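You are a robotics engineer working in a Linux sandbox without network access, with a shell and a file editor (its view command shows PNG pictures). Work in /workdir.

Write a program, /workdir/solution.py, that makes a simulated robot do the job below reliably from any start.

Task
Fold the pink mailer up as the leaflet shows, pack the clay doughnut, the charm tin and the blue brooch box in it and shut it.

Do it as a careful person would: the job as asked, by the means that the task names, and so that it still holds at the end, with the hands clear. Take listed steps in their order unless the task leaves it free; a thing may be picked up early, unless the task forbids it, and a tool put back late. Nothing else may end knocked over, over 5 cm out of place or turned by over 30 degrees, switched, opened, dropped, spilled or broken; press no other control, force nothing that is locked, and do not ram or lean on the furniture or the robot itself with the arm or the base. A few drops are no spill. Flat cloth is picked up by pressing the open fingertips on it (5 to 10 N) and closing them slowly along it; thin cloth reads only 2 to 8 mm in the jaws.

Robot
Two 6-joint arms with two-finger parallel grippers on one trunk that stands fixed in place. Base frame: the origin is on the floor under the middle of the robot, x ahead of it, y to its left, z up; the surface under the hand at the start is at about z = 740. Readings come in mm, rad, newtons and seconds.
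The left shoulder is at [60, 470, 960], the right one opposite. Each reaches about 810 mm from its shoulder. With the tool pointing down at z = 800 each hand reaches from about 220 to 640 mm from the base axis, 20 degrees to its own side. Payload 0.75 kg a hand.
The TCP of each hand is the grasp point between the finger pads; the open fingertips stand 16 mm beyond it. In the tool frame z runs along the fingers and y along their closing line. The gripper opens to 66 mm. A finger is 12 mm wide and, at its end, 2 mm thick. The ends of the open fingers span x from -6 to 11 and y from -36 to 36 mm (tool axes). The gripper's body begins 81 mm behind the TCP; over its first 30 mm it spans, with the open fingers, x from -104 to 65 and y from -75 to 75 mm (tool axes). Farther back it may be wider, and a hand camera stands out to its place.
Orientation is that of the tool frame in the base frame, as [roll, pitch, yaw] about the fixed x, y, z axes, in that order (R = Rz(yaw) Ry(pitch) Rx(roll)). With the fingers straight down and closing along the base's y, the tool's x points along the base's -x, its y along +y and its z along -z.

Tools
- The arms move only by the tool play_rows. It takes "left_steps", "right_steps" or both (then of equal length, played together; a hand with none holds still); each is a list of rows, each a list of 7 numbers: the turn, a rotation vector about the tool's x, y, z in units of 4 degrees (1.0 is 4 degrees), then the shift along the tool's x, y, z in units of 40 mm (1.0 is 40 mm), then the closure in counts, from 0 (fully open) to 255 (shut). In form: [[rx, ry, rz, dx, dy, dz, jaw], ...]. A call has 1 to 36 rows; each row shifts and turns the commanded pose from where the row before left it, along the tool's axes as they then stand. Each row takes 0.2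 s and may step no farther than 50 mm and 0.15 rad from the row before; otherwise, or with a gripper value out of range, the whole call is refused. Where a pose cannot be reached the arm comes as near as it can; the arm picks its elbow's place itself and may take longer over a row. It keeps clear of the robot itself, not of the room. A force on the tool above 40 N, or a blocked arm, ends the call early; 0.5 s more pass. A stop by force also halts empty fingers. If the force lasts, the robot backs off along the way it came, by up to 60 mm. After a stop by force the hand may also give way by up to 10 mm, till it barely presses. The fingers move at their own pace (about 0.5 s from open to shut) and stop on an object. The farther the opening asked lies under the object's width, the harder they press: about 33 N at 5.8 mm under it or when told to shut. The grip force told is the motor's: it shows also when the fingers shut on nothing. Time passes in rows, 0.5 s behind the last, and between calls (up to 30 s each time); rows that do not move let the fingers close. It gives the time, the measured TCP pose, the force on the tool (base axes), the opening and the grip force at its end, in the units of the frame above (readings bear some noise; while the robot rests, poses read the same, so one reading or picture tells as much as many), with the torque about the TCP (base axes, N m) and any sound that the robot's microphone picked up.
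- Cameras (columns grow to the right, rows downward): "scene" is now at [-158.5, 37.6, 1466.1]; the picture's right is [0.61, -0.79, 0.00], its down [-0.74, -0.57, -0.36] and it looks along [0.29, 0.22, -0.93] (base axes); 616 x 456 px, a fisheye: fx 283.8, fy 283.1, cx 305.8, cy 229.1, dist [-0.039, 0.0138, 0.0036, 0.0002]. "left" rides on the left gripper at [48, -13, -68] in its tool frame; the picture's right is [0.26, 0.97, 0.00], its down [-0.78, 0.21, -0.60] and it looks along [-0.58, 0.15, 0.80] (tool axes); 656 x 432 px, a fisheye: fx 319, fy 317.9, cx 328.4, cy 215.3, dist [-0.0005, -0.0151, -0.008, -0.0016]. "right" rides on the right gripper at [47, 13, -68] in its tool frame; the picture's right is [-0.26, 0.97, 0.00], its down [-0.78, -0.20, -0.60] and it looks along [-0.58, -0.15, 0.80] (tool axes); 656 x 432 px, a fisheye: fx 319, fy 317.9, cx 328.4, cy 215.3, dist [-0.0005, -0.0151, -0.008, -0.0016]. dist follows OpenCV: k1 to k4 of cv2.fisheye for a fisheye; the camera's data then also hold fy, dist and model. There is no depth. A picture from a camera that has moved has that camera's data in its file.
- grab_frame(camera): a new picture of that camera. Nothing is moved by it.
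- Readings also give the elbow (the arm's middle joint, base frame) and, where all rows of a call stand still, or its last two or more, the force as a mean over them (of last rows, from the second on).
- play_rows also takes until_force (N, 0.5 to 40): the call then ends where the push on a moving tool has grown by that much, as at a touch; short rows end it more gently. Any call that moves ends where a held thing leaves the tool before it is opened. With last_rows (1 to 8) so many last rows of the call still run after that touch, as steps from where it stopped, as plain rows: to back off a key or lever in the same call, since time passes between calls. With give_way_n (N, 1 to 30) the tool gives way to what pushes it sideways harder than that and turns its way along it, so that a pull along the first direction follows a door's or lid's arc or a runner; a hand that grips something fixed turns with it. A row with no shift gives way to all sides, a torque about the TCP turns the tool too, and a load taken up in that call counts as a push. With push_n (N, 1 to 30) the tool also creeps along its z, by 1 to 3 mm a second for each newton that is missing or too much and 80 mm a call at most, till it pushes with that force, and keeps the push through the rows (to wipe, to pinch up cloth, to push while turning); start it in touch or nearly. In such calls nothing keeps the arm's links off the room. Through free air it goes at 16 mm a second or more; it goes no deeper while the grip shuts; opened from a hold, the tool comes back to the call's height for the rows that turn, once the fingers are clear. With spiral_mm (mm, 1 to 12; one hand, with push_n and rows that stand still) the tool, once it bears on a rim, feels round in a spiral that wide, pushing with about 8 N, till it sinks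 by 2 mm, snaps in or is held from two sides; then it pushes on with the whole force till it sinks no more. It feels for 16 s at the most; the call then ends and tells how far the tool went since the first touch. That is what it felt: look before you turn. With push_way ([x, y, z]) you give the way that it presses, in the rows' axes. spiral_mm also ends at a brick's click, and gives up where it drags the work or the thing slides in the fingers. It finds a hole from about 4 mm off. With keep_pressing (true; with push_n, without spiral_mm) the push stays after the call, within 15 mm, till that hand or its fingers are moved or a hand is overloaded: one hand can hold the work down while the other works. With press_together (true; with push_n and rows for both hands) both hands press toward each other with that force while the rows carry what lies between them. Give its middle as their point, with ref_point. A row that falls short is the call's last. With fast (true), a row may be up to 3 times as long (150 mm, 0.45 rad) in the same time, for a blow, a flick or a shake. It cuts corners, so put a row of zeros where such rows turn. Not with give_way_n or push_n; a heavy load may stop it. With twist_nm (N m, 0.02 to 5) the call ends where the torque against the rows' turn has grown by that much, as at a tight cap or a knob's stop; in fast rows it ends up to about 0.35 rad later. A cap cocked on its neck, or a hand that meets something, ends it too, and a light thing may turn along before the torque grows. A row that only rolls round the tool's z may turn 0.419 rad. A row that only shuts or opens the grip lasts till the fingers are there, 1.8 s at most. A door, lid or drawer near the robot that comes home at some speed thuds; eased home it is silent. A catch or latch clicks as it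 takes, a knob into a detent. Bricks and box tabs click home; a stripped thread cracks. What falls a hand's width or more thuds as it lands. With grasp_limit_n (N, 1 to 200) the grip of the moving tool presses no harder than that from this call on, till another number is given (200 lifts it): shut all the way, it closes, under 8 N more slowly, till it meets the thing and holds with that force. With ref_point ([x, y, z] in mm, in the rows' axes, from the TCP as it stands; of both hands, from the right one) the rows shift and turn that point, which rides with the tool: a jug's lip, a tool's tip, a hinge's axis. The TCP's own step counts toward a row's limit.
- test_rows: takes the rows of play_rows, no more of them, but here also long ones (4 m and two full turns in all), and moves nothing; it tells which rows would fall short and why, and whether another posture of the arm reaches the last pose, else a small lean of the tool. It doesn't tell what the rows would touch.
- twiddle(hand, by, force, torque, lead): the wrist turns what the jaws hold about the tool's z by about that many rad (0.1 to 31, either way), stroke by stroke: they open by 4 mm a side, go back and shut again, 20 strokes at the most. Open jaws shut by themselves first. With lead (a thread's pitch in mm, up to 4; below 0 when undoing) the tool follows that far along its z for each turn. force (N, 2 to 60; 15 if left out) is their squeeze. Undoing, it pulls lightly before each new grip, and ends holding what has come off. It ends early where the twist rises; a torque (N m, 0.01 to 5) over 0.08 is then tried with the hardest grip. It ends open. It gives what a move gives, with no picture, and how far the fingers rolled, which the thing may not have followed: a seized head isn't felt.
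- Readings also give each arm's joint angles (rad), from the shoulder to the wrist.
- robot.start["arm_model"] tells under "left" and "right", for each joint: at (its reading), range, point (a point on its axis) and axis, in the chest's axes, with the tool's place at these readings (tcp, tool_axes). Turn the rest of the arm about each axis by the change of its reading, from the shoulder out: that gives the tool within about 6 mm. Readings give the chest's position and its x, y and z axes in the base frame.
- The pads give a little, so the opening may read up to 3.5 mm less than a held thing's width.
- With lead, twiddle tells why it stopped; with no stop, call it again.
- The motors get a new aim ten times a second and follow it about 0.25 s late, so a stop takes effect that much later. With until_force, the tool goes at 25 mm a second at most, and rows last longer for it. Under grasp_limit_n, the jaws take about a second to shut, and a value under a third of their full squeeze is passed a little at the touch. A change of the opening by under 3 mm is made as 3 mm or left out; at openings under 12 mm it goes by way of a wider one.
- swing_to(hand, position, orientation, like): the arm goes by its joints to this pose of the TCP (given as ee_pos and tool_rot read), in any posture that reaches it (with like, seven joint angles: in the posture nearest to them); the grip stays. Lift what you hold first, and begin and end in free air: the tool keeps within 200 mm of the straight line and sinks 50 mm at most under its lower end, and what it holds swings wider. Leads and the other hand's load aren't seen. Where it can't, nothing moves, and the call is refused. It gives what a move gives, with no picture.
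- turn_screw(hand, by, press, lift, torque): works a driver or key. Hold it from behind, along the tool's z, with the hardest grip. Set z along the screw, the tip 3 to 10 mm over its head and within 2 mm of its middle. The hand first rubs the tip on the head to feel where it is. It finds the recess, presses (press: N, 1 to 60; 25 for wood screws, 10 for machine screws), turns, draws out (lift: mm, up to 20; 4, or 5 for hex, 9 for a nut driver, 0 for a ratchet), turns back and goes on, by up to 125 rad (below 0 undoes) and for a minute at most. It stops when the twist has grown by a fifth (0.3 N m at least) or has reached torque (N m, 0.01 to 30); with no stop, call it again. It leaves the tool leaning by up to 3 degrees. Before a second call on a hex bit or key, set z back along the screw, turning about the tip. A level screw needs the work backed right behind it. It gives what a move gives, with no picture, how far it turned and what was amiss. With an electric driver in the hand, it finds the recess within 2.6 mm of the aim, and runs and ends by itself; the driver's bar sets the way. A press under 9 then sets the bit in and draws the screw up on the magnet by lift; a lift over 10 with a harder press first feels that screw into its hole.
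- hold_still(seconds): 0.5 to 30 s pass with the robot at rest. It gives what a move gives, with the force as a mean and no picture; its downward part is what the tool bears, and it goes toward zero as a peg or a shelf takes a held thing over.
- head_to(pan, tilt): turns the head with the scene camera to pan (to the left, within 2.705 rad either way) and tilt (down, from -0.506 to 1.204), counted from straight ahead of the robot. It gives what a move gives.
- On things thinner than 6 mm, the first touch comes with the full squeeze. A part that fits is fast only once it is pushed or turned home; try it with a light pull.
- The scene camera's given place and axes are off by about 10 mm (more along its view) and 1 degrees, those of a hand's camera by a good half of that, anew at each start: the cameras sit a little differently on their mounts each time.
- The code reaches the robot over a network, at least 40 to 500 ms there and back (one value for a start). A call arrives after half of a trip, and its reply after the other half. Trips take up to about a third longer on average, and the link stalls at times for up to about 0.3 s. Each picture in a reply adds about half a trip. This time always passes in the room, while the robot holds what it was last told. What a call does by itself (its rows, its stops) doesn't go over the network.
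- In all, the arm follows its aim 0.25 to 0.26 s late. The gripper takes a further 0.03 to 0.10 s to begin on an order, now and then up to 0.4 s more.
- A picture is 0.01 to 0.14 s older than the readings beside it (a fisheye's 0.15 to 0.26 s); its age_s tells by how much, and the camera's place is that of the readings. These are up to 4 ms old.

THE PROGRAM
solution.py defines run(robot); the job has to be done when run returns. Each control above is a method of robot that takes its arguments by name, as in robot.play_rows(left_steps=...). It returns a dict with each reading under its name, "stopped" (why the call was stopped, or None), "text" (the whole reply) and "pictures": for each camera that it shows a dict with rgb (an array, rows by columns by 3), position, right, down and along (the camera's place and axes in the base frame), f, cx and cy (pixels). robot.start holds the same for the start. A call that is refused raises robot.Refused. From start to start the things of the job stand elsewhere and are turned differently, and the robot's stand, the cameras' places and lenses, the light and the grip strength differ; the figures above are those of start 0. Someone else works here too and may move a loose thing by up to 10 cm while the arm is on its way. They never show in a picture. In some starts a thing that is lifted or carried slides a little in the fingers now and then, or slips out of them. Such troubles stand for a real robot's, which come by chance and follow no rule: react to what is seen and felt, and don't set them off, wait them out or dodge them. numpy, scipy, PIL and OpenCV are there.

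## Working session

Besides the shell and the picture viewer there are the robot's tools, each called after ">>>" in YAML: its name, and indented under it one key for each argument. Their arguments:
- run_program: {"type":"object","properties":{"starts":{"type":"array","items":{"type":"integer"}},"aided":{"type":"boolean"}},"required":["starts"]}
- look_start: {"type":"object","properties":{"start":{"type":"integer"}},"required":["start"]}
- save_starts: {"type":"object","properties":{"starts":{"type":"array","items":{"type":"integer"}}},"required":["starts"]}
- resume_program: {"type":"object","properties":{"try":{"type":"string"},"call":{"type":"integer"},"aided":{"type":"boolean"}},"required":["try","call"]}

Start 0 reads:
t: 0.0
left_ee_pos: [415.0, 391.8, 1019.5]
left_tool_rot: [3.138, -0.012, 3.14]
left_wrist_force: [0.6, 0.4, 0.3]
left_torque: [-0.02, 0.02, -0.01]
left_grip_width: 65.9
left_finger_force: 0.1
left_joint angles: [0.216, 0.03, 0.0, 1.67, -0.002, 1.456, 0.216]
left_elbow: [126.7, 454.8, 1257.9]
right_ee_pos: [286.8, -34.0, 1073.2]
right_tool_rot: [-3.128, -0.007, -3.138]
right_wrist_force: [0.2, -0.5, -0.4]
right_torque: [0.0, -0.01, 0.01]
right_grip_width: 65.9
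right_finger_force: 0.1
right_joint angles: [1.091, 0.553, 0.0, 0.717, 0.002, 1.887, 1.086]
right_elbow: [156.1, -285.2, 1184.2]
chest position: [0.1, -0.1, 960.0]
chest axes: [[1.0, 0.0, 0.0], [0.0, 1.0, 0.0], [0.0, 0.0, 1.0]]
head pan, tilt: [0.661, 1.201]
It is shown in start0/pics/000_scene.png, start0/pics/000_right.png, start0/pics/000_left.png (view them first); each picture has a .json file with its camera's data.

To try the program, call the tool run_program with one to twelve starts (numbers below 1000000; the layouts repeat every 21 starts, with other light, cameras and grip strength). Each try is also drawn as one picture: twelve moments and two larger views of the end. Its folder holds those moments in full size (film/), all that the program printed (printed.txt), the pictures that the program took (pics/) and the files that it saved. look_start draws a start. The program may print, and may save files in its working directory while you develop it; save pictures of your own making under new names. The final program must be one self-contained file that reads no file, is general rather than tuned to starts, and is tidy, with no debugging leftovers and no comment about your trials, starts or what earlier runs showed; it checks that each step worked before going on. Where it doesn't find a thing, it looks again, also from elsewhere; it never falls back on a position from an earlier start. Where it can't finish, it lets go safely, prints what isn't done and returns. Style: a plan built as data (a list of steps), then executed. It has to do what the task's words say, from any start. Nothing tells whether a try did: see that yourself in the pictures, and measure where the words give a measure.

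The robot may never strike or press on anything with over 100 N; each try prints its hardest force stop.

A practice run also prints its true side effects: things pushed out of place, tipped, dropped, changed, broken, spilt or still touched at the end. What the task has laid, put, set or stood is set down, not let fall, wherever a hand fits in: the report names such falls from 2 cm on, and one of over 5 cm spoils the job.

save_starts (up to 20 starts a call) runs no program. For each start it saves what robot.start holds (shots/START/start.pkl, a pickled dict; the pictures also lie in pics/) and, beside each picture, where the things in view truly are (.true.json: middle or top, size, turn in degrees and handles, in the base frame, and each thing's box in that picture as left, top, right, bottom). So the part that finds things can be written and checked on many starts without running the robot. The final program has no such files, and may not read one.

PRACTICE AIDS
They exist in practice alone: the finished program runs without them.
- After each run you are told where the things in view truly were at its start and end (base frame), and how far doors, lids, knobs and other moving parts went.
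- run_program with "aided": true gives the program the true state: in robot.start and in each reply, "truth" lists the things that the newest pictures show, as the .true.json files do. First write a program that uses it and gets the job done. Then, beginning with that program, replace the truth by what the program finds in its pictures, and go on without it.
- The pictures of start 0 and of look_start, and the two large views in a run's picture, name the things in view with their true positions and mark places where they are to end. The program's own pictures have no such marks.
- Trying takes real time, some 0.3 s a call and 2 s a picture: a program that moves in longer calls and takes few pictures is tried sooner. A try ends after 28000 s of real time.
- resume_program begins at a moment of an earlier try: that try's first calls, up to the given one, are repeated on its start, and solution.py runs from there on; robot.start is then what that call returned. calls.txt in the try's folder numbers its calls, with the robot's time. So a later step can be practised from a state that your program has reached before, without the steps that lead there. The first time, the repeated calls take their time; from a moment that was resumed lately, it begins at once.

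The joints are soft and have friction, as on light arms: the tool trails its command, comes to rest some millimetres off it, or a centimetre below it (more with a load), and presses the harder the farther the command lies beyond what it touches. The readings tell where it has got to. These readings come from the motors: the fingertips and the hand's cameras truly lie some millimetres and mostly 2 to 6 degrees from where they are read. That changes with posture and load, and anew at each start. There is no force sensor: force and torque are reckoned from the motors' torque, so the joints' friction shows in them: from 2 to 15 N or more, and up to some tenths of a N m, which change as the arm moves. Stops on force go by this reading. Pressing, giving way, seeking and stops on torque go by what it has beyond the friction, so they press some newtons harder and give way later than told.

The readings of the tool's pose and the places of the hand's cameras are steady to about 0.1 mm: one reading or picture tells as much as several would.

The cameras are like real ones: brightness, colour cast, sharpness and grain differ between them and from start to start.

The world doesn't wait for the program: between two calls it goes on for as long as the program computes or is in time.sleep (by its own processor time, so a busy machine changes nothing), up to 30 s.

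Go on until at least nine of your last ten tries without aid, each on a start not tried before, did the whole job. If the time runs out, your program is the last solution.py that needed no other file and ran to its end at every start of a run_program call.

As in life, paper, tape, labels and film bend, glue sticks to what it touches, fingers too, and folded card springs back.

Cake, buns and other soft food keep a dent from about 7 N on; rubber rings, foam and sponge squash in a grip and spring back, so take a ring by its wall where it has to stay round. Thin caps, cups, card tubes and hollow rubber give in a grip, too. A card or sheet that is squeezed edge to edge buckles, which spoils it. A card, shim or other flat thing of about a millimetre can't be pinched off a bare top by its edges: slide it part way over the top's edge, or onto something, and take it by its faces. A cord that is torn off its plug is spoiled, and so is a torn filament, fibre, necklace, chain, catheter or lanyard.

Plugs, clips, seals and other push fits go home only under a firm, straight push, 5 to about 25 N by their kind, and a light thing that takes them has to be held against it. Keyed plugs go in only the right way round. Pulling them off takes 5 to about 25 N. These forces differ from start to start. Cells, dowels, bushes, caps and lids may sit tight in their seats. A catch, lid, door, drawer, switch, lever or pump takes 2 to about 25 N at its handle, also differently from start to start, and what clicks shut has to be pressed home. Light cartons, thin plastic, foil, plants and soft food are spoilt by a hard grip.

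```bash
cd /workdir; ls -laR . | head -50; cat start0/pics/*.json; nproc; free -g; python3 -V; pip list 2>/dev/null
```

```text
.:
total 16
drwxr-xr-x  4 agent agent 4096 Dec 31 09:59 .
drwxr-xr-x 22 root  root  4096 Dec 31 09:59 ..
drwxr-xr-x  2 agent agent 4096 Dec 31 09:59 pics
drwxr-xr-x  3 agent agent 4096 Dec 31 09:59 start0

./pics:
total 8
drwxr-xr-x 2 agent agent 4096 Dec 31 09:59 .
drwxr-xr-x 4 agent agent 4096 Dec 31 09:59 ..

./start0:
total 12
drwxr-xr-x 3 agent agent 4096 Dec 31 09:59 .
drwxr-xr-x 4 agent agent 4096 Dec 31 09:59 ..
drwxr-xr-x 2 agent agent 4096 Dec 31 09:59 pics

./start0/pics:
total 1200
drwxr-xr-x 2 agent agent   4096 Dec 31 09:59 .
drwxr-xr-x 3 agent agent   4096 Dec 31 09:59 ..
-rw-r--r-- 1 agent agent    274 Jan  1  1970 000_left.json
-rw-r--r-- 1 agent agent 443152 Jan  1  1970 000_left.png
-rw-r--r-- 1 agent agent    275 Jan  1  1970 000_right.json
-rw-r--r-- 1 agent agent 347126 Jan  1  1970 000_right.png
-rw-r--r-- 1 agent agent    269 Jan  1  1970 000_scene.json
-rw-r--r-- 1 agent agent 411637 Jan  1  1970 000_scene.png
{"position": [367.6, 379.2, 1088.2], "right": [-0.2555, 0.9668, 0.0062], "down": [0.7838, 0.2034, 0.5868], "along": [0.5661, 0.1547, -0.8097], "f": 319.0, "cx": 328.4, "cy": 215.3, "fy": 317.9, "dist": [-0.0005, -0.0151, -0.008, -0.0016], "model": "fisheye", "age_s": 0.217}{"position": [238.4, -20.5, 1141.1], "right": [0.2514, 0.9677, -0.0165], "down": [0.7816, -0.1928, 0.5933], "along": [0.5709, -0.162, -0.8049], "f": 319.0, "cx": 328.4, "cy": 215.3, "fy": 317.9, "dist": [-0.0005, -0.0151, -0.008, -0.0016], "model": "fisheye", "age_s": 0.181}{"position": [-158.5, 37.6, 1466.1], "right": [0.6137, -0.7896, 0.0], "down": [-0.7359, -0.572, -0.3624], "along": [0.2861, 0.2224, -0.932], "f": 283.8, "cx": 305.8, "cy": 229.1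, "fy": 283.1, "dist": [-0.039, 0.0138, 0.0036, 0.0002], "model": "fisheye", "age_s": 0.194}2
               total        used        free      shared  buff/cache   available
Mem:               3           0           3           0           0           3
Swap:              0           0           0
Python 3.13.15
```

View /workdir/start0/pics/000_scene.png

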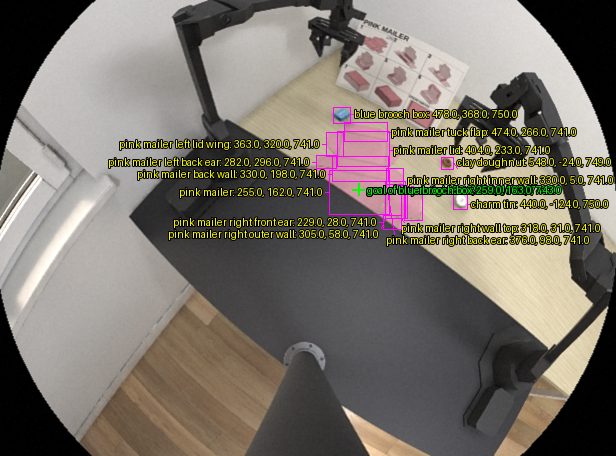

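View /workdir/start0/pics/000_right.png

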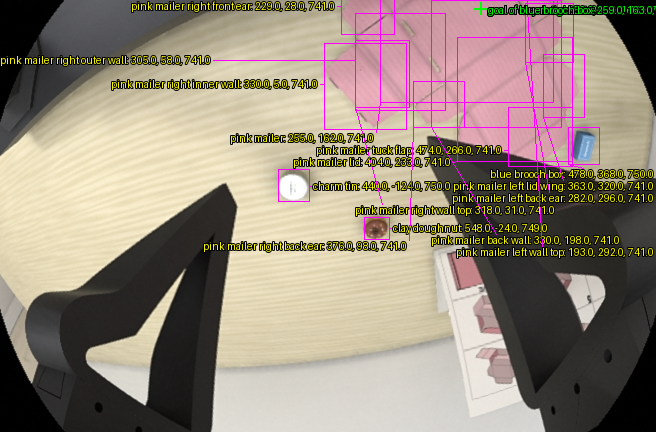

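View /workdir/start0/pics/000_left.png

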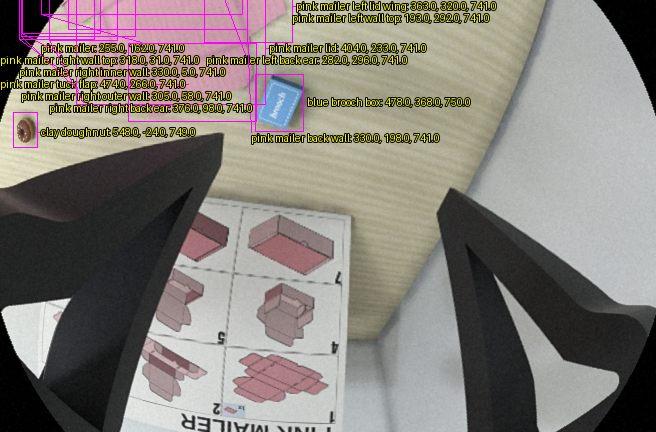

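>>> save_starts:
  starts: [0,1,2,3,4,5,6,7,8,9]

```text
shots/0: start.pkl, pics/000_scene.true.json, pics/000_right.true.json, pics/000_left.true.json
shots/1: start.pkl, pics/000_scene.true.json, pics/000_right.true.json, pics/000_left.true.json
shots/2: start.pkl, pics/000_scene.true.json, pics/000_right.true.json, pics/000_left.true.json
shots/3: start.pkl, pics/000_scene.true.json, pics/000_right.true.json, pics/000_left.true.json
shots/4: start.pkl, pics/000_scene.true.json, pics/000_right.true.json, pics/000_left.true.json
shots/5: start.pkl, pics/000_scene.true.json, pics/000_right.true.json, pics/000_left.true.json
shots/6: start.pkl, pics/000_scene.true.json, pics/000_right.true.json, pics/000_left.true.json
shots/7: start.pkl, pics/000_scene.true.json, pics/000_right.true.json, pics/000_left.true.json
shots/8: start.pkl, pics/000_scene.true.json, pics/000_right.true.json, pics/000_left.true.json
shots/9: start.pkl, pics/000_scene.true.json, pics/000_right.true.json, pics/000_left.true.json
```

```bash
cd /workdir; ls -R shots/0; python3 -c "
import json
for c in ['scene','right']:
    d=json.load(open(f'shots/0/pics/000_{c}.true.json'))
    print(type(d))
    if isinstance(d,dict):
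        for k,v in d.items():
            if isinstance(v,list):
                for x in v: print(k,x)
            else: print(k,v)
    else:
        for x in d: print(x)
import pickle
s=pickle.load(open('shots/0/start.pkl','rb'))
for k,v in s.items():
    if k!='pictures': print(k,v)
print({k:v for k,v in s['pictures']['left'].items() if k!='rgb'})
"; python3 -c "
import numpy, scipy, cv2, PIL; print(numpy.__version__, scipy.__version__, cv2.__version__, PIL.__version__)
import matplotlib"; which gcc g++; python3 -c "import mujoco"
```

```text
shots/0:
pics
start.pkl

shots/0/pics:
000_left.json
000_left.png
000_left.true.json
000_right.json
000_right.png
000_right.true.json
000_scene.json
000_scene.png
000_scene.true.json
<class 'dict'>
time_s 0.0
things {'name': 'pink mailer', 'centre': [255.0, 162.0, 741.0], 'size': [176.0, 113.0, 3.0], 'yaw': -64.0, 'tilt': 0, 'foot_top_z': [740.0, 743.0], 'box': [329, 170, 389, 214]}
things {'name': 'clay doughnut', 'centre': [548.0, -24.0, 749.0], 'size': [40.0, 39.0, 18.0], 'yaw': -55.0, 'tilt': 0, 'foot_top_z': [740.0, 758.0], 'box': [441, 157, 453, 169]}
things {'name': 'pink mailer inside', 'top': [259.0, 163.0, 743.0], 'size': [132.0, 86.0], 'yaw': -64.0}
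things {'name': 'charm tin', 'centre': [440.0, -124.0, 750.0], 'size': [44.0, 44.0, 20.0], 'yaw': -18.0, 'tilt': 0, 'foot_top_z': [740.0, 760.0], 'box': [453, 194, 467, 209]}
things {'name': 'blue brooch box', 'centre': [478.0, 368.0, 750.0], 'size': [48.0, 36.0, 20.0], 'yaw': 169.0, 'tilt': 0, 'foot_top_z': [740.0, 760.0], 'box': [333, 107, 350, 123]}
things {'name': 'pink mailer left lid wing', 'centre': [363.0, 320.0, 741.0], 'handles': [[367.0, 340.0, 741.0]], 'moves': 'turns', 'axis': [0.9, 0.43, 0.0], 'pivot': [369.0, 301.0, 741.0], 'now': 0.0, 'shut_open': [90.0, 0.0], 'box': [326, 132, 343, 156]}
things {'name': 'pink mailer tuck flap', 'centre': [474.0, 266.0, 741.0], 'handles': [[487.0, 273.0, 741.0]], 'moves': 'turns', 'axis': [0.43, -0.9, 0.0], 'pivot': [453.0, 256.0, 741.0], 'now': -0.0, 'shut_open': [90.0, 0.0], 'box': [344, 122, 387, 141]}
things {'name': 'pink mailer lid', 'centre': [404.0, 233.0, 741.0], 'moves': 'turns', 'axis': [0.43, -0.9, 0.0], 'pivot': [354.0, 209.0, 741.0], 'now': -0.0, 'shut_open': [90.0, 0.0], 'box': [337, 131, 389, 166]}
things {'name': 'pink mailer left back ear', 'centre': [282.0, 296.0, 741.0], 'handles': [[269.0, 312.0, 741.0]], 'moves': 'turns', 'axis': [0.9, 0.43, 0.0], 'pivot': [294.0, 274.0, 741.0], 'now': 0.0, 'shut_open': [90.0, 0.0], 'box': [316, 155, 336, 168]}
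things {'name': 'pink mailer right inner wall', 'centre': [330.0, 5.0, 741.0], 'handles': [[338.0, -12.0, 741.0]], 'moves': 'turns', 'axis': [-0.9, -0.43, 0.0], 'pivot': [319.0, 28.0, 741.0], 'now': 0.0, 'shut_open': [90.0, 0.0], 'box': [404, 187, 422, 220]}
things {'name': 'pink mailer right wall top', 'centre': [318.0, 31.0, 741.0], 'moves': 'turns', 'axis': [-0.9, -0.43, 0.0], 'pivot': [316.0, 34.0, 741.0], 'now': 0.0, 'shut_open': [90.0, 0.0], 'box': [401, 185, 407, 218]}
things {'name': 'pink mailer right front ear', 'centre': [229.0, 28.0, 741.0], 'handles': [[241.0, 11.0, 741.0]], 'moves': 'turns', 'axis': [-0.9, -0.43, 0.0], 'pivot': [216.0, 49.0, 741.0], 'now': -0.0, 'shut_open': [90.0, 0.0], 'box': [383, 215, 401, 229]}
things {'name': 'pink mailer right outer wall', 'centre': [305.0, 58.0, 741.0], 'moves': 'turns', 'axis': [-0.9, -0.43, 0.0], 'pivot': [293.0, 82.0, 741.0], 'now': -0.0, 'shut_open': [90.0, 0.0], 'box': [385, 181, 405, 218]}
things {'name': 'pink mailer back wall', 'centre': [330.0, 198.0, 741.0], 'moves': 'turns', 'axis': [0.43, -0.9, 0.0], 'pivot': [306.0, 186.0, 741.0], 'now': -0.0, 'shut_open': [90.0, 0.0], 'box': [332, 156, 388, 181]}
things {'name': 'pink mailer right back ear', 'centre': [376.0, 98.0, 741.0], 'handles': [[381.0, 79.0, 741.0]], 'moves': 'turns', 'axis': [-0.9, -0.43, 0.0], 'pivot': [367.0, 121.0, 741.0], 'now': 0.0, 'shut_open': [90.0, 0.0], 'box': [386, 168, 403, 184]}
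things {'name': 'pink mailer left wall top', 'centre': [193.0, 292.0, 741.0], 'moves': 'turns', 'axis': [0.9, 0.43, 0.0], 'pivot': [194.0, 289.0, 741.0], 'now': 0.0, 'shut_open': [90.0, 0.0]}
<class 'dict'>
time_s 0.0
things {'name': 'pink mailer', 'centre': [255.0, 162.0, 741.0], 'size': [176.0, 113.0, 3.0], 'yaw': -64.0, 'tilt': 0, 'foot_top_z': [740.0, 743.0], 'box': [380, -64, 553, 102]}
things {'name': 'clay doughnut', 'centre': [548.0, -24.0, 749.0], 'size': [40.0, 39.0, 18.0], 'yaw': -55.0, 'tilt': 0, 'foot_top_z': [740.0, 758.0], 'box': [364, 217, 389, 239]}
things {'name': 'pink mailer inside', 'top': [259.0, 163.0, 743.0], 'size': [132.0, 86.0], 'yaw': -64.0}
things {'name': 'charm tin', 'centre': [440.0, -124.0, 750.0], 'size': [44.0, 44.0, 20.0], 'yaw': -18.0, 'tilt': 0, 'foot_top_z': [740.0, 760.0], 'box': [278, 169, 309, 201]}
things {'name': 'blue brooch box', 'centre': [478.0, 368.0, 750.0], 'size': [48.0, 36.0, 20.0], 'yaw': 169.0, 'tilt': 0, 'foot_top_z': [740.0, 760.0], 'box': [568, 127, 599, 164]}
things {'name': 'pink mailer left lid wing', 'centre': [363.0, 320.0, 741.0], 'handles': [[367.0, 340.0, 741.0]], 'moves': 'turns', 'axis': [0.9, 0.43, 0.0], 'pivot': [369.0, 301.0, 741.0], 'now': 0.0, 'shut_open': [90.0, 0.0], 'box': [543, 54, 584, 117]}
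things {'name': 'pink mailer tuck flap', 'centre': [474.0, 266.0, 741.0], 'handles': [[487.0, 273.0, 741.0]], 'moves': 'turns', 'axis': [0.43, -0.9, 0.0], 'pivot': [453.0, 256.0, 741.0], 'now': -0.0, 'shut_open': [90.0, 0.0], 'box': [508, 107, 572, 166]}
things {'name': 'pink mailer lid', 'centre': [404.0, 233.0, 741.0], 'moves': 'turns', 'axis': [0.43, -0.9, 0.0], 'pivot': [354.0, 209.0, 741.0], 'now': -0.0, 'shut_open': [90.0, 0.0], 'box': [457, 37, 572, 161]}
things {'name': 'pink mailer left back ear', 'centre': [282.0, 296.0, 741.0], 'handles': [[269.0, 312.0, 741.0]], 'moves': 'turns', 'axis': [0.9, 0.43, 0.0], 'pivot': [294.0, 274.0, 741.0], 'now': 0.0, 'shut_open': [90.0, 0.0], 'box': [525, 3, 573, 62]}
things {'name': 'pink mailer right inner wall', 'centre': [330.0, 5.0, 741.0], 'handles': [[338.0, -12.0, 741.0]], 'moves': 'turns', 'axis': [-0.9, -0.43, 0.0], 'pivot': [319.0, 28.0, 741.0], 'now': 0.0, 'shut_open': [90.0, 0.0], 'box': [324, 43, 406, 129]}
things {'name': 'pink mailer right wall top', 'centre': [318.0, 31.0, 741.0], 'moves': 'turns', 'axis': [-0.9, -0.43, 0.0], 'pivot': [316.0, 34.0, 741.0], 'now': 0.0, 'shut_open': [90.0, 0.0], 'box': [355, 40, 409, 107]}
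things {'name': 'pink mailer right front ear', 'centre': [229.0, 28.0, 741.0], 'handles': [[241.0, 11.0, 741.0]], 'moves': 'turns', 'axis': [-0.9, -0.43, 0.0], 'pivot': [216.0, 49.0, 741.0], 'now': -0.0, 'shut_open': [90.0, 0.0], 'box': [341, -19, 394, 34]}
things {'name': 'pink mailer right outer wall', 'centre': [305.0, 58.0, 741.0], 'moves': 'turns', 'axis': [-0.9, -0.43, 0.0], 'pivot': [293.0, 82.0, 741.0], 'now': -0.0, 'shut_open': [90.0, 0.0], 'box': [355, 13, 445, 110]}
things {'name': 'pink mailer back wall', 'centre': [330.0, 198.0, 741.0], 'moves': 'turns', 'axis': [0.43, -0.9, 0.0], 'pivot': [306.0, 186.0, 741.0], 'now': -0.0, 'shut_open': [90.0, 0.0], 'box': [431, 0, 561, 127]}
things {'name': 'pink mailer right back ear', 'centre': [376.0, 98.0, 741.0], 'handles': [[381.0, 79.0, 741.0]], 'moves': 'turns', 'axis': [-0.9, -0.43, 0.0], 'pivot': [367.0, 121.0, 741.0], 'now': 0.0, 'shut_open': [90.0, 0.0], 'box': [413, 81, 464, 127]}
things {'name': 'pink mailer left wall top', 'centre': [193.0, 292.0, 741.0], 'moves': 'turns', 'axis': [0.9, 0.43, 0.0], 'pivot': [194.0, 289.0, 741.0], 'now': 0.0, 'shut_open': [90.0, 0.0], 'box': [527, -38, 557, 9]}
stopped None
text t: 0.0
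left_ee_pos: [415.0, 391.8, 1019.5]
left_tool_rot: [3.138, -0.012, 3.14]
left_wrist_force: [0.6, 0.4, 0.3]
left_torque: [-0.02, 0.02, -0.01]
left_grip_width: 65.9
left_finger_force: 0.1
left_joint angles: [0.216, 0.03, 0.0, 1.67, -0.002, 1.456, 0.216]
left_elbow: [126.7, 454.8, 1257.9]
right_ee_pos: [286.8, -34.0, 1073.2]
right_tool_rot: [-3.128, -0.007, -3.138]
right_wrist_force: [0.2, -0.5, -0.4]
right_torque: [0.0, -0.01, 0.01]
right_grip_width: 65.9
right_finger_force: 0.1
right_joint angles: [1.091, 0.553, 0.0, 0.717, 0.002, 1.887, 1.086]
right_elbow: [156.1, -285.2, 1184.2]
chest position: [0.1, -0.1, 960.0]
chest axes: [[1.0, 0.0, 0.0], [0.0, 1.0, 0.0], [0.0, 0.0, 1.0]]
head pan, tilt: [0.661, 1.201]
t 0.0
left_ee_pos [415.0, 391.8, 1019.5]
left_tool_rot [3.138, -0.012, 3.14]
left_wrist_force [0.6, 0.4, 0.3]
left_torque [-0.02, 0.02, -0.01]
left_grip_width 65.9
left_finger_force 0.1
left_joint angles [0.216, 0.03, 0.0, 1.67, -0.002, 1.456, 0.216]
left_elbow [126.7, 454.8, 1257.9]
right_ee_pos [286.8, -34.0, 1073.2]
right_tool_rot [-3.128, -0.007, -3.138]
right_wrist_force [0.2, -0.5, -0.4]
right_torque [0.0, -0.01, 0.01]
right_grip_width 65.9
right_finger_force 0.1
right_joint angles [1.091, 0.553, 0.0, 0.717, 0.002, 1.887, 1.086]
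right_elbow [156.1, -285.2, 1184.2]
chest position [0.1, -0.1, 960.0]
chest axes [[1.0, 0.0, 0.0], [0.0, 1.0, 0.0], [0.0, 0.0, 1.0]]
head pan, tilt [0.661, 1.201]
arm_model {'left': {'at': [0.21729, 0.03037, 0.0, 1.66993, -0.00105, 1.45526, 0.21572], 'range': [[-3.05433, 3.05433], [-1.81514, 1.22173], [0.0, 0.0], [0.03491, 3.10669], [-3.05433, 3.05433], [-1.8326, 2.19911], [-3.05433, 3.05433]], 'point': [[60.0, 470.0, -48.0], [60.0, 470.0, 0.0], [60.0, 470.0, 0.0], [127.0, 455.2, 298.1], [320.7, 412.4, 272.2], [417.5, 391.1, 259.3], [416.1, 391.5, 154.6]], 'axis': [[0.0, 0.0, -1.0], [0.2156, 0.9765, 0.0], [0.0, 0.0, 0.0], [0.2156, 0.9765, 0.0], [-0.9683, 0.2138, 0.1292], [0.2157, 0.9765, 0.0011], [0.0134, -0.0041, 0.9999]], 'slides': [False, False, False, False, False, False, False], 'tcp': [414.9, 391.9, 59.6], 'tool_axes': [[-0.9999, 0.0009, 0.0126], [0.0009, 1.0, 0.0041], [-0.0126, 0.0041, -0.9999]]}, 'right': {'at': [1.09066, 0.55257, 0.0, 0.71803, 0.00122, 1.88722, 1.08594], 'range': [[-3.05433, 3.05433], [-1.81514, 1.22173], [0.0, 0.0], [0.03491, 3.10669], [-3.05433, 3.05433], [-1.8326, 2.19911], [-3.05433, 3.05433]], 'point': [[60.0, -470.0, -48.1], [60.0, -470.0, 0.0], [60.0, -470.0, 0.0], [156.2, -285.4, 224.1], [244.4, -115.9, 283.2], [288.5, -31.2, 312.8], [287.7, -32.7, 208.1]], 'axis': [[0.0, 0.0, 1.0], [-0.8869, 0.462, 0.0], [0.0, 0.0, 0.0], [-0.8869, 0.462, 0.0], [0.4413, 0.8472, 0.2957], [-0.8871, 0.4617, 0.0011], [-0.0085, -0.014, -0.9999]], 'slides': [False, False, False, False, False, False, False], 'tcp': [286.9, -34.0, 113.1], 'tool_axes': [[-1.0, -0.0042, 0.0078], [-0.0043, 0.9999, -0.0139], [-0.0077, -0.014, -0.9999]]}}
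{'position': array([ 367.6,  379.2, 1088.2]), 'right': array([-0.2555,  0.9668,  0.0062]), 'down': array([0.7838, 0.2034, 0.5868]), 'along': array([ 0.5661,  0.1547, -0.8097]), 'f': 319.0, 'cx': 328.4, 'cy': 215.3, 'fy': 317.9, 'dist': array([-0.0005, -0.0151, -0.008 , -0.0016]), 'model': 'fisheye', 'age_s': 0.217}
2.3.5 1.16.1 4.12.0 12.3.0Traceback (most recent call last):
  File "<string>", line 3, in <module>
    import matplotlib
ModuleNotFoundError: No module named 'matplotlib'
which: no gcc in (/usr/local/sbin:/usr/local/bin:/usr/sbin:/usr/bin:/sbin:/bin)
which: no g++ in (/usr/local/sbin:/usr/local/bin:/usr/sbin:/usr/bin:/sbin:/bin)
```

>>> save_starts:
  starts: [10,11,12,13,14,15,16,17,18,19,20]

```text
shots/10: start.pkl, pics/000_scene.true.json, pics/000_right.true.json, pics/000_left.true.json
shots/11: start.pkl, pics/000_scene.true.json, pics/000_right.true.json, pics/000_left.true.json
shots/12: start.pkl, pics/000_scene.true.json, pics/000_right.true.json, pics/000_left.true.json
shots/13: start.pkl, pics/000_scene.true.json, pics/000_right.true.json, pics/000_left.true.json
shots/14: start.pkl, pics/000_scene.true.json, pics/000_right.true.json, pics/000_left.true.json
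shots/15: start.pkl, pics/000_scene.true.json, pics/000_right.true.json, pics/000_left.true.json
shots/16: start.pkl, pics/000_scene.true.json, pics/000_right.true.json, pics/000_left.true.json
shots/17: start.pkl, pics/000_scene.true.json, pics/000_right.true.json, pics/000_left.true.json
shots/18: start.pkl, pics/000_scene.true.json, pics/000_right.true.json, pics/000_left.true.json
shots/19: start.pkl, pics/000_scene.true.json, pics/000_right.true.json, pics/000_left.true.json
shots/20: start.pkl, pics/000_scene.true.json, pics/000_right.true.json, pics/000_left.true.json
```

View /workdir/pics/scenes0.png

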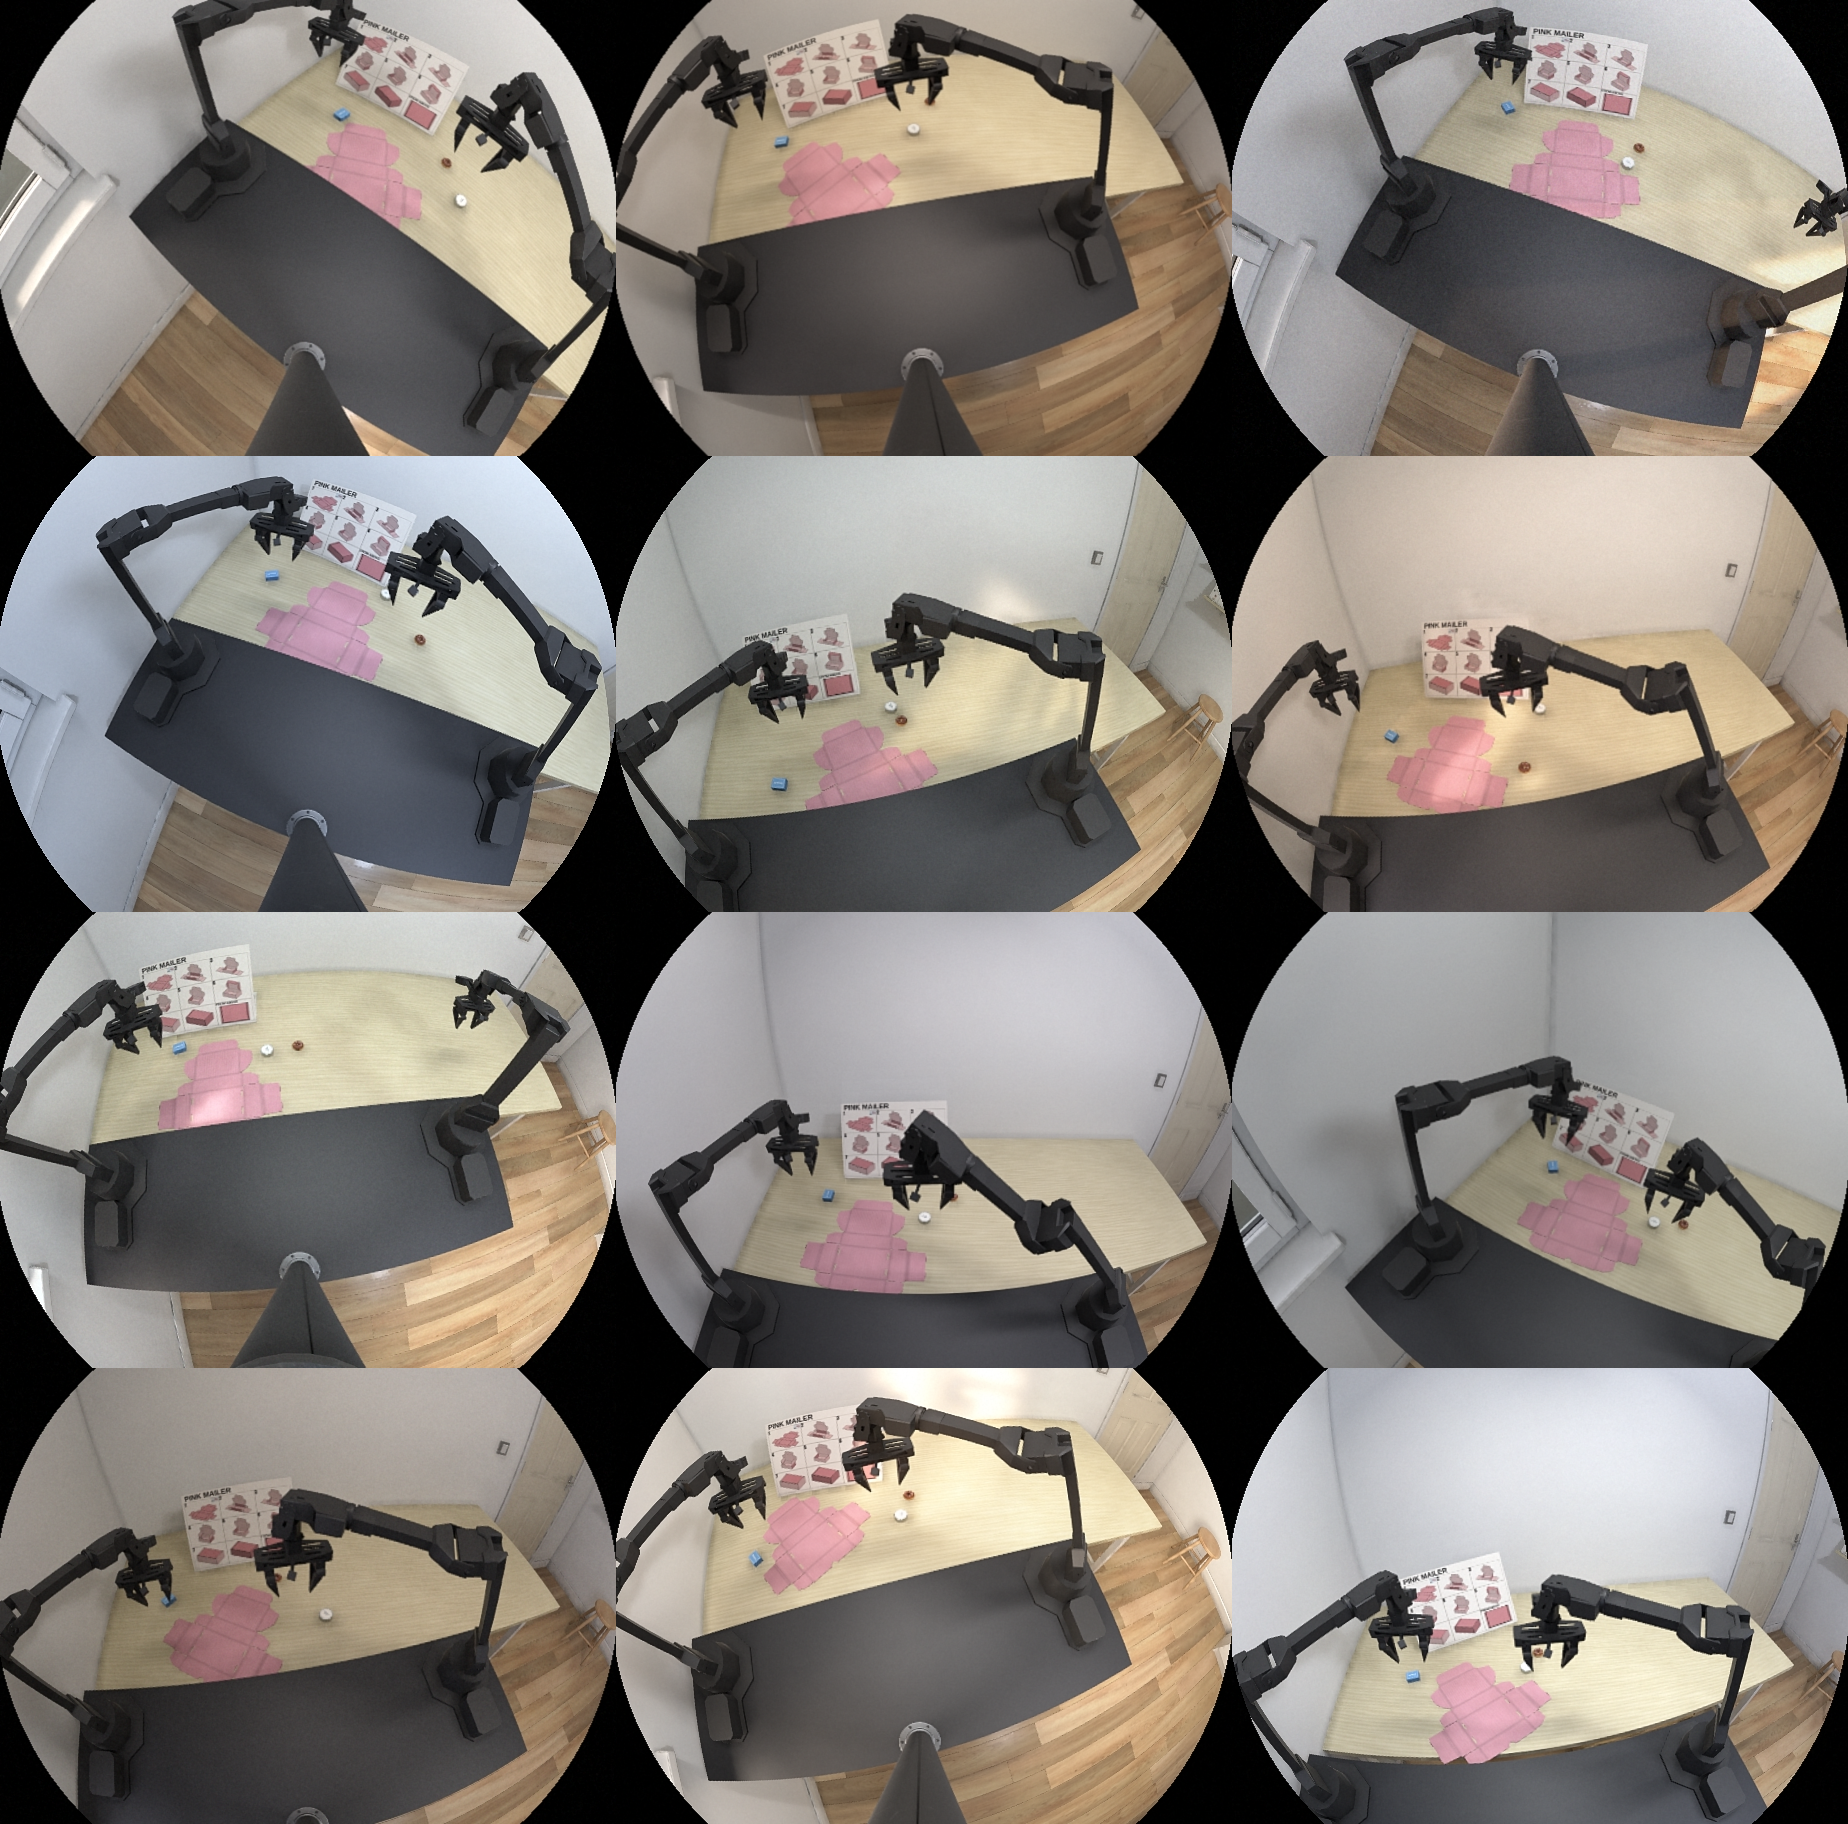

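```bash
cd /workdir; python3 -c "
from tl import *
from collections import defaultdict
D=defaultdict(list)
for s in range(21):
    T=truth(s)
    m=T['pink mailer'];c=np.array(m['centre'])
    l=np.array(T['pink mailer tuck flap']['handles'][0])-c
    a=np.arctan2(l[1],l[0])
    R=np.array([[np.cos(a),np.sin(a),0],[-np.sin(a),np.cos(a),0],[0,0,1]])
    for k,v in T.items():
        if 'moves' in v:
            D[k].append(np.r_[R@(np.array(v['centre'])-c),R@(np.array(v['pivot'])-c),R@np.array(v['axis']),R@(np.array(v['handles'][0])-c) if 'handles' in v else [0,0,0],v['now'],v['shut_open']])
    if 'mailer leaflet' in T: print(s,T['mailer leaflet']['centre'],T['mailer leaflet']['yaw'], c)
np.set_printoptions(precision=1,suppress=True,linewidth=200)
for k in sorted(D): print(k.ljust(32),len(D[k]),np.mean(D[k],0))
print(set(k for s in range(21) for k in truth(s)))
import cv2
ims=[start(s)['pictures'][c]['rgb'] for s,c in [(4,'left'),(11,'left'),(13,'left'),(15,'left')]]
g=np.vstack([np.hstack([i[::-1,::-1] for i in ims[:2]]),np.hstack([i[::-1,::-1] for i in ims[2:]])])
cv2.imwrite('pics/a.png',g[...,::-1])
"
```

```text
2 [733.0, 189.0, 873.0] -78.0 [320.  81. 741.]Traceback (most recent call last):
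  File "<string>", line 8, in <module>
    l=np.array(T['pink mailer tuck flap']['handles'][0])-c
               ~^^^^^^^^^^^^^^^^^^^^^^^^^
KeyError: 'pink mailer tuck flap'
```

View /workdir/pics/a.png

```text
The path /workdir/pics/a.png does not exist. Please provide a valid path.
```

```bash
cd /workdir; python3 -c "
from tl import *
from collections import defaultdict
D=defaultdict(list)
for s in range(21):
    T=truth(s)
    m=T['pink mailer'];c=np.array(m['centre'])
    a=np.radians(m['yaw']+90)
    R=np.array([[np.cos(a),np.sin(a),0],[-np.sin(a),np.cos(a),0],[0,0,1]])
    for k,v in T.items():
        if 'moves' in v:
            D[k].append(np.r_[R@(np.array(v['centre'])-c),R@(np.array(v['pivot'])-c),R@np.array(v['axis']),R@(np.array(v['handles'][0])-c) if 'handles' in v else [0,0,0],v['now'],v['shut_open']])
    if 'mailer leaflet' in T: print(s,T['mailer leaflet']['centre'],T['mailer leaflet']['yaw'], c)
np.set_printoptions(precision=1,suppress=True,linewidth=200)
for k in sorted(D): print(k.ljust(32),len(D[k]),np.mean(D[k],0))
print(set(k for s in range(21) for k in truth(s)))
import cv2
ims=[start(s)['pictures'][c]['rgb'] for s,c in [(4,'left'),(11,'left'),(13,'left'),(15,'left')]]
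g=np.vstack([np.hstack([i[::-1,::-1] for i in ims[:2]]),np.hstack([i[::-1,::-1] for i in ims[2:]])])
cv2.imwrite('pics/a.png',g[...,::-1])
"
```

```text
2 [733.0, 189.0, 873.0] -78.0 [320.  81. 741.]
pink mailer back wall            19 [83.   0.   0.  56.5 -0.   0.  -0.  -1.   0.   0.   0.   0.   0.  90.   0. ]
pink mailer front wall           14 [-82.8  -0.1   0.  -56.5  -0.1   0.    0.    1.    0.    0.    0.    0.    0.   90.    0. ]
pink mailer left back ear        20 [ 81.9 109.5   0.   83.8  84.7   0.    1.   -0.    0.   78.  129.2   0.    0.   90.    0. ]
pink mailer left front ear       12 [-81.5 109.7   0.  -83.7  85.    0.    1.   -0.    0.  -77.5 129.6   0.    0.   90.    0. ]
pink mailer left inner wall      17 [  0.2 174.2   0.    0.3 148.3   0.    1.   -0.    0.    0.2 192.5   0.    0.   90.    0. ]
pink mailer left lid wing        16 [165.7  96.1   0.  162.8  76.8   0.    1.   -0.    0.  178.  112.9   0.    0.   90.    0. ]
pink mailer left outer wall      18 [  0.1 115.1   0.    0.1  88.3   0.    1.   -0.    0.    0.    0.    0.    0.   90.    0. ]
pink mailer left wall top        19 [  0.3 144.8   0.    0.1 141.3   0.    1.   -0.    0.    0.    0.    0.    0.   90.    0. ]
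pink mailer lid                  13 [164.6  -0.2   0.  109.7  -0.2   0.   -0.   -1.    0.    0.    0.    0.    0.   90.    0. ]
pink mailer right back ear       11 [  81.3 -110.     0.    83.6  -85.2    0.    -1.     0.     0.    77.3 -129.5    0.     0.    90.     0. ]
pink mailer right front ear      10 [ -82.  -109.4    0.   -84.2  -84.6    0.    -1.     0.     0.   -78.1 -129.3    0.     0.    90.     0. ]
pink mailer right inner wall     17 [  -0.5 -174.2    0.    -0.6 -148.1    0.    -1.     0.     0.    -0.7 -192.2    0.     0.    90.     0. ]
pink mailer right lid wing       7 [ 165.4  -96.7    0.   162.8  -77.3    0.    -1.     0.     0.   177.6 -113.4    0.     0.    90.     0. ]
pink mailer right outer wall     15 [  -0.4 -115.     0.    -0.4  -88.3    0.    -1.     0.     0.     0.     0.     0.     0.    90.     0. ]
pink mailer right wall top       16 [  -0.5 -144.9    0.    -0.5 -141.1    0.    -1.     0.     0.     0.     0.     0.     0.    90.     0. ]
pink mailer tuck flap            6 [242.3  -0.2   0.  219.1  -0.2   0.   -0.   -1.    0.  257.3  -0.3   0.    0.   90.    0. ]
{'charm tin', 'pink mailer back wall', 'pink mailer tuck flap', 'pink mailer inside', 'pink mailer left wall top', 'mailer leaflet', 'clay doughnut', 'pink mailer left back ear', 'pink mailer right outer wall', 'pink mailer right inner wall', 'pink mailer right front ear', 'pink mailer left lid wing', 'blue brooch box', 'pink mailer right wall top', 'pink mailer', 'pink mailer left inner wall', 'pink mailer right lid wing', 'pink mailer left outer wall', 'pink mailer left front ear', 'pink mailer right back ear', 'pink mailer lid', 'pink mailer front wall'}
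```

View /workdir/pics/a.png

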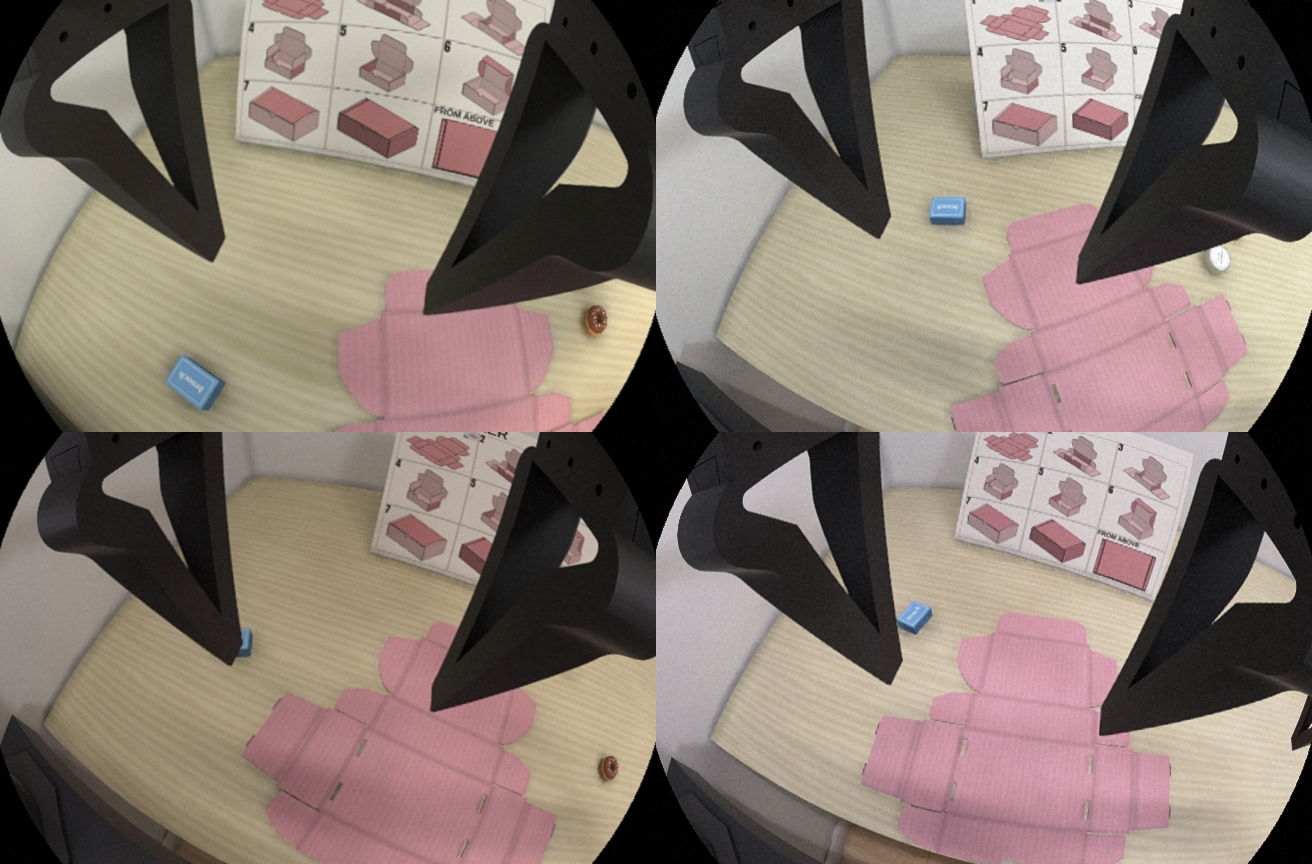

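```bash
cd /workdir; mkdir -p dev; cat > dev/base0.py <<'E'
import numpy as np, cv2, pickle
from scipy.spatial.transform import Rotation as Rot, Slerp
np.set_printoptions(precision=1, suppress=True, linewidth=200)
def frame(z, y):
    z=np.array(z,float); z/=np.linalg.norm(z); y=np.array(y,float); y-=z*(y@z); y/=np.linalg.norm(y)
    return np.c_[np.cross(y,z),y,z]
class Rig:
    def __init__(s, robot):
        s.r=robot; s.last=robot.start; s.cmd={h:s.pose(h) for h in ('left','right')}; s.jaw={'left':0,'right':0}; s.log=[]
    def pose(s,h): return np.array(s.last[h+'_ee_pos']), Rot.from_euler('xyz',s.last[h+'_tool_rot']).as_matrix()
    def note(s,rep,tag=''):
        s.last=rep
        s.log.append((tag,{h:(s.cmd[h][0].copy(),s.cmd[h][1].copy()) for h in s.cmd},{k:v for k,v in rep.items()}))
    def go(s, step=25, tag='', **kw):
        tg={h:kw.pop(h) for h in ('left','right') if h in kw}
        n=1
        for h,t in tg.items():
            p,R=s.cmd[h]; R1=R if t[1] is None else t[1]
            n=max(n,int(np.ceil(np.linalg.norm(np.array(t[0])-p)/step)),int(np.ceil(Rot.from_matrix(R.T@R1).magnitude()/0.12)))
        rows={}
        for h,t in tg.items():
            p,R=s.cmd[h]; R1=R if t[1] is None else t[1]
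            if len(t)>2: s.jaw[h]=t[2]
            rv=Rot.from_matrix(R.T@R1).as_rotvec()/n; d=(np.array(t[0])-p)/n; rr=[]
            for i in range(n):
                rr.append([*map(float,np.degrees(rv)/4),*map(float,R.T@d/40),s.jaw[h]]); R=R@Rot.from_rotvec(rv).as_matrix()
            rows[h]=rr; s.cmd[h]=(np.array(t[0],float),R1)
        for i in range(0,n,36):
            rep=s.r.play_rows(**{h+'_steps':rows[h][i:i+36] for h in rows},**kw); s.note(rep,tag)
            if rep['stopped']: break
        for h in tg:
            p,R=s.pose(h)
            print(tag,'t',rep['t'],h,'cmd',s.cmd[h][0],'err',p-s.cmd[h][0],'rot',np.degrees(Rot.from_matrix(R@s.cmd[h][1].T).as_rotvec()),'F',rep[h+'_wrist_force'],'w',rep[h+'_grip_width'],rep['stopped'])
        return rep
    def grab(s,c,tag=''):
        rep=s.r.grab_frame(camera=c); s.log.append((tag,None,rep)); return rep
    def save(s): pickle.dump(s.log,open('log.pkl','wb'))
E
cat > dev/e1.py <<'E'
def run(robot):
    g=Rig(robot)
    D=frame([0,0,-1],[0,1,0])
    rep=robot.head_to(pan=0.2,tilt=0.95); print(rep['text']); print(rep.keys())
    rep=g.go(left=([520,150,900],frame([1,0,-1.7],[0,1,0])))
    print(rep['text']); print(rep.keys(), rep['pictures'].keys())
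    rep=g.grab('left'); print(rep['text']); print(rep.keys())
    rep=g.go(left=([590,250,930],frame([1,0,-1.7],[0,1,0]))); g.grab('left')
    rep=g.go(left=([620,100,930],frame([1,0,-1.7],[0,1,0]))); g.grab('left')
    rep=g.go(left=([620,170,930],frame([1,0,-1.7],[0,1,0]))); g.grab('left')
    rep=g.go(left=([380,100,950],frame([-0.3,0,-1],[0,1,0]))); g.grab('left')
    rep=g.go(left=([380,100,950],frame([-0.3,0,-1],[0,1,0])))
    rep=g.go(left=([380,100,950],frame([-0.3,0,-1],[0,1,0])))
    rep=g.go(left=([300,230,830],D)); g.grab('left')
    rep=g.go(left=([500,150,830],D)); g.grab('left')
    rep=g.go(left=([400,100,900],D),right=([400,-130,920],frame([0,1,-1.4],[-1,0,0]))); g.grab('right')
    rep=g.go(left=([400,100,900],frame([0,0,-1],[1,0,0]))); g.grab('right')
    rep=g.go(left=([400,100,900],frame([0,0,-1],[1,0,0]),255)); g.grab('right'); rep=g.grab('scene')
    for t in rep['truth']: print(t)
    g.save()
E
cat dev/base0.py dev/e1.py > solution.py
```

```text
(no output)
```

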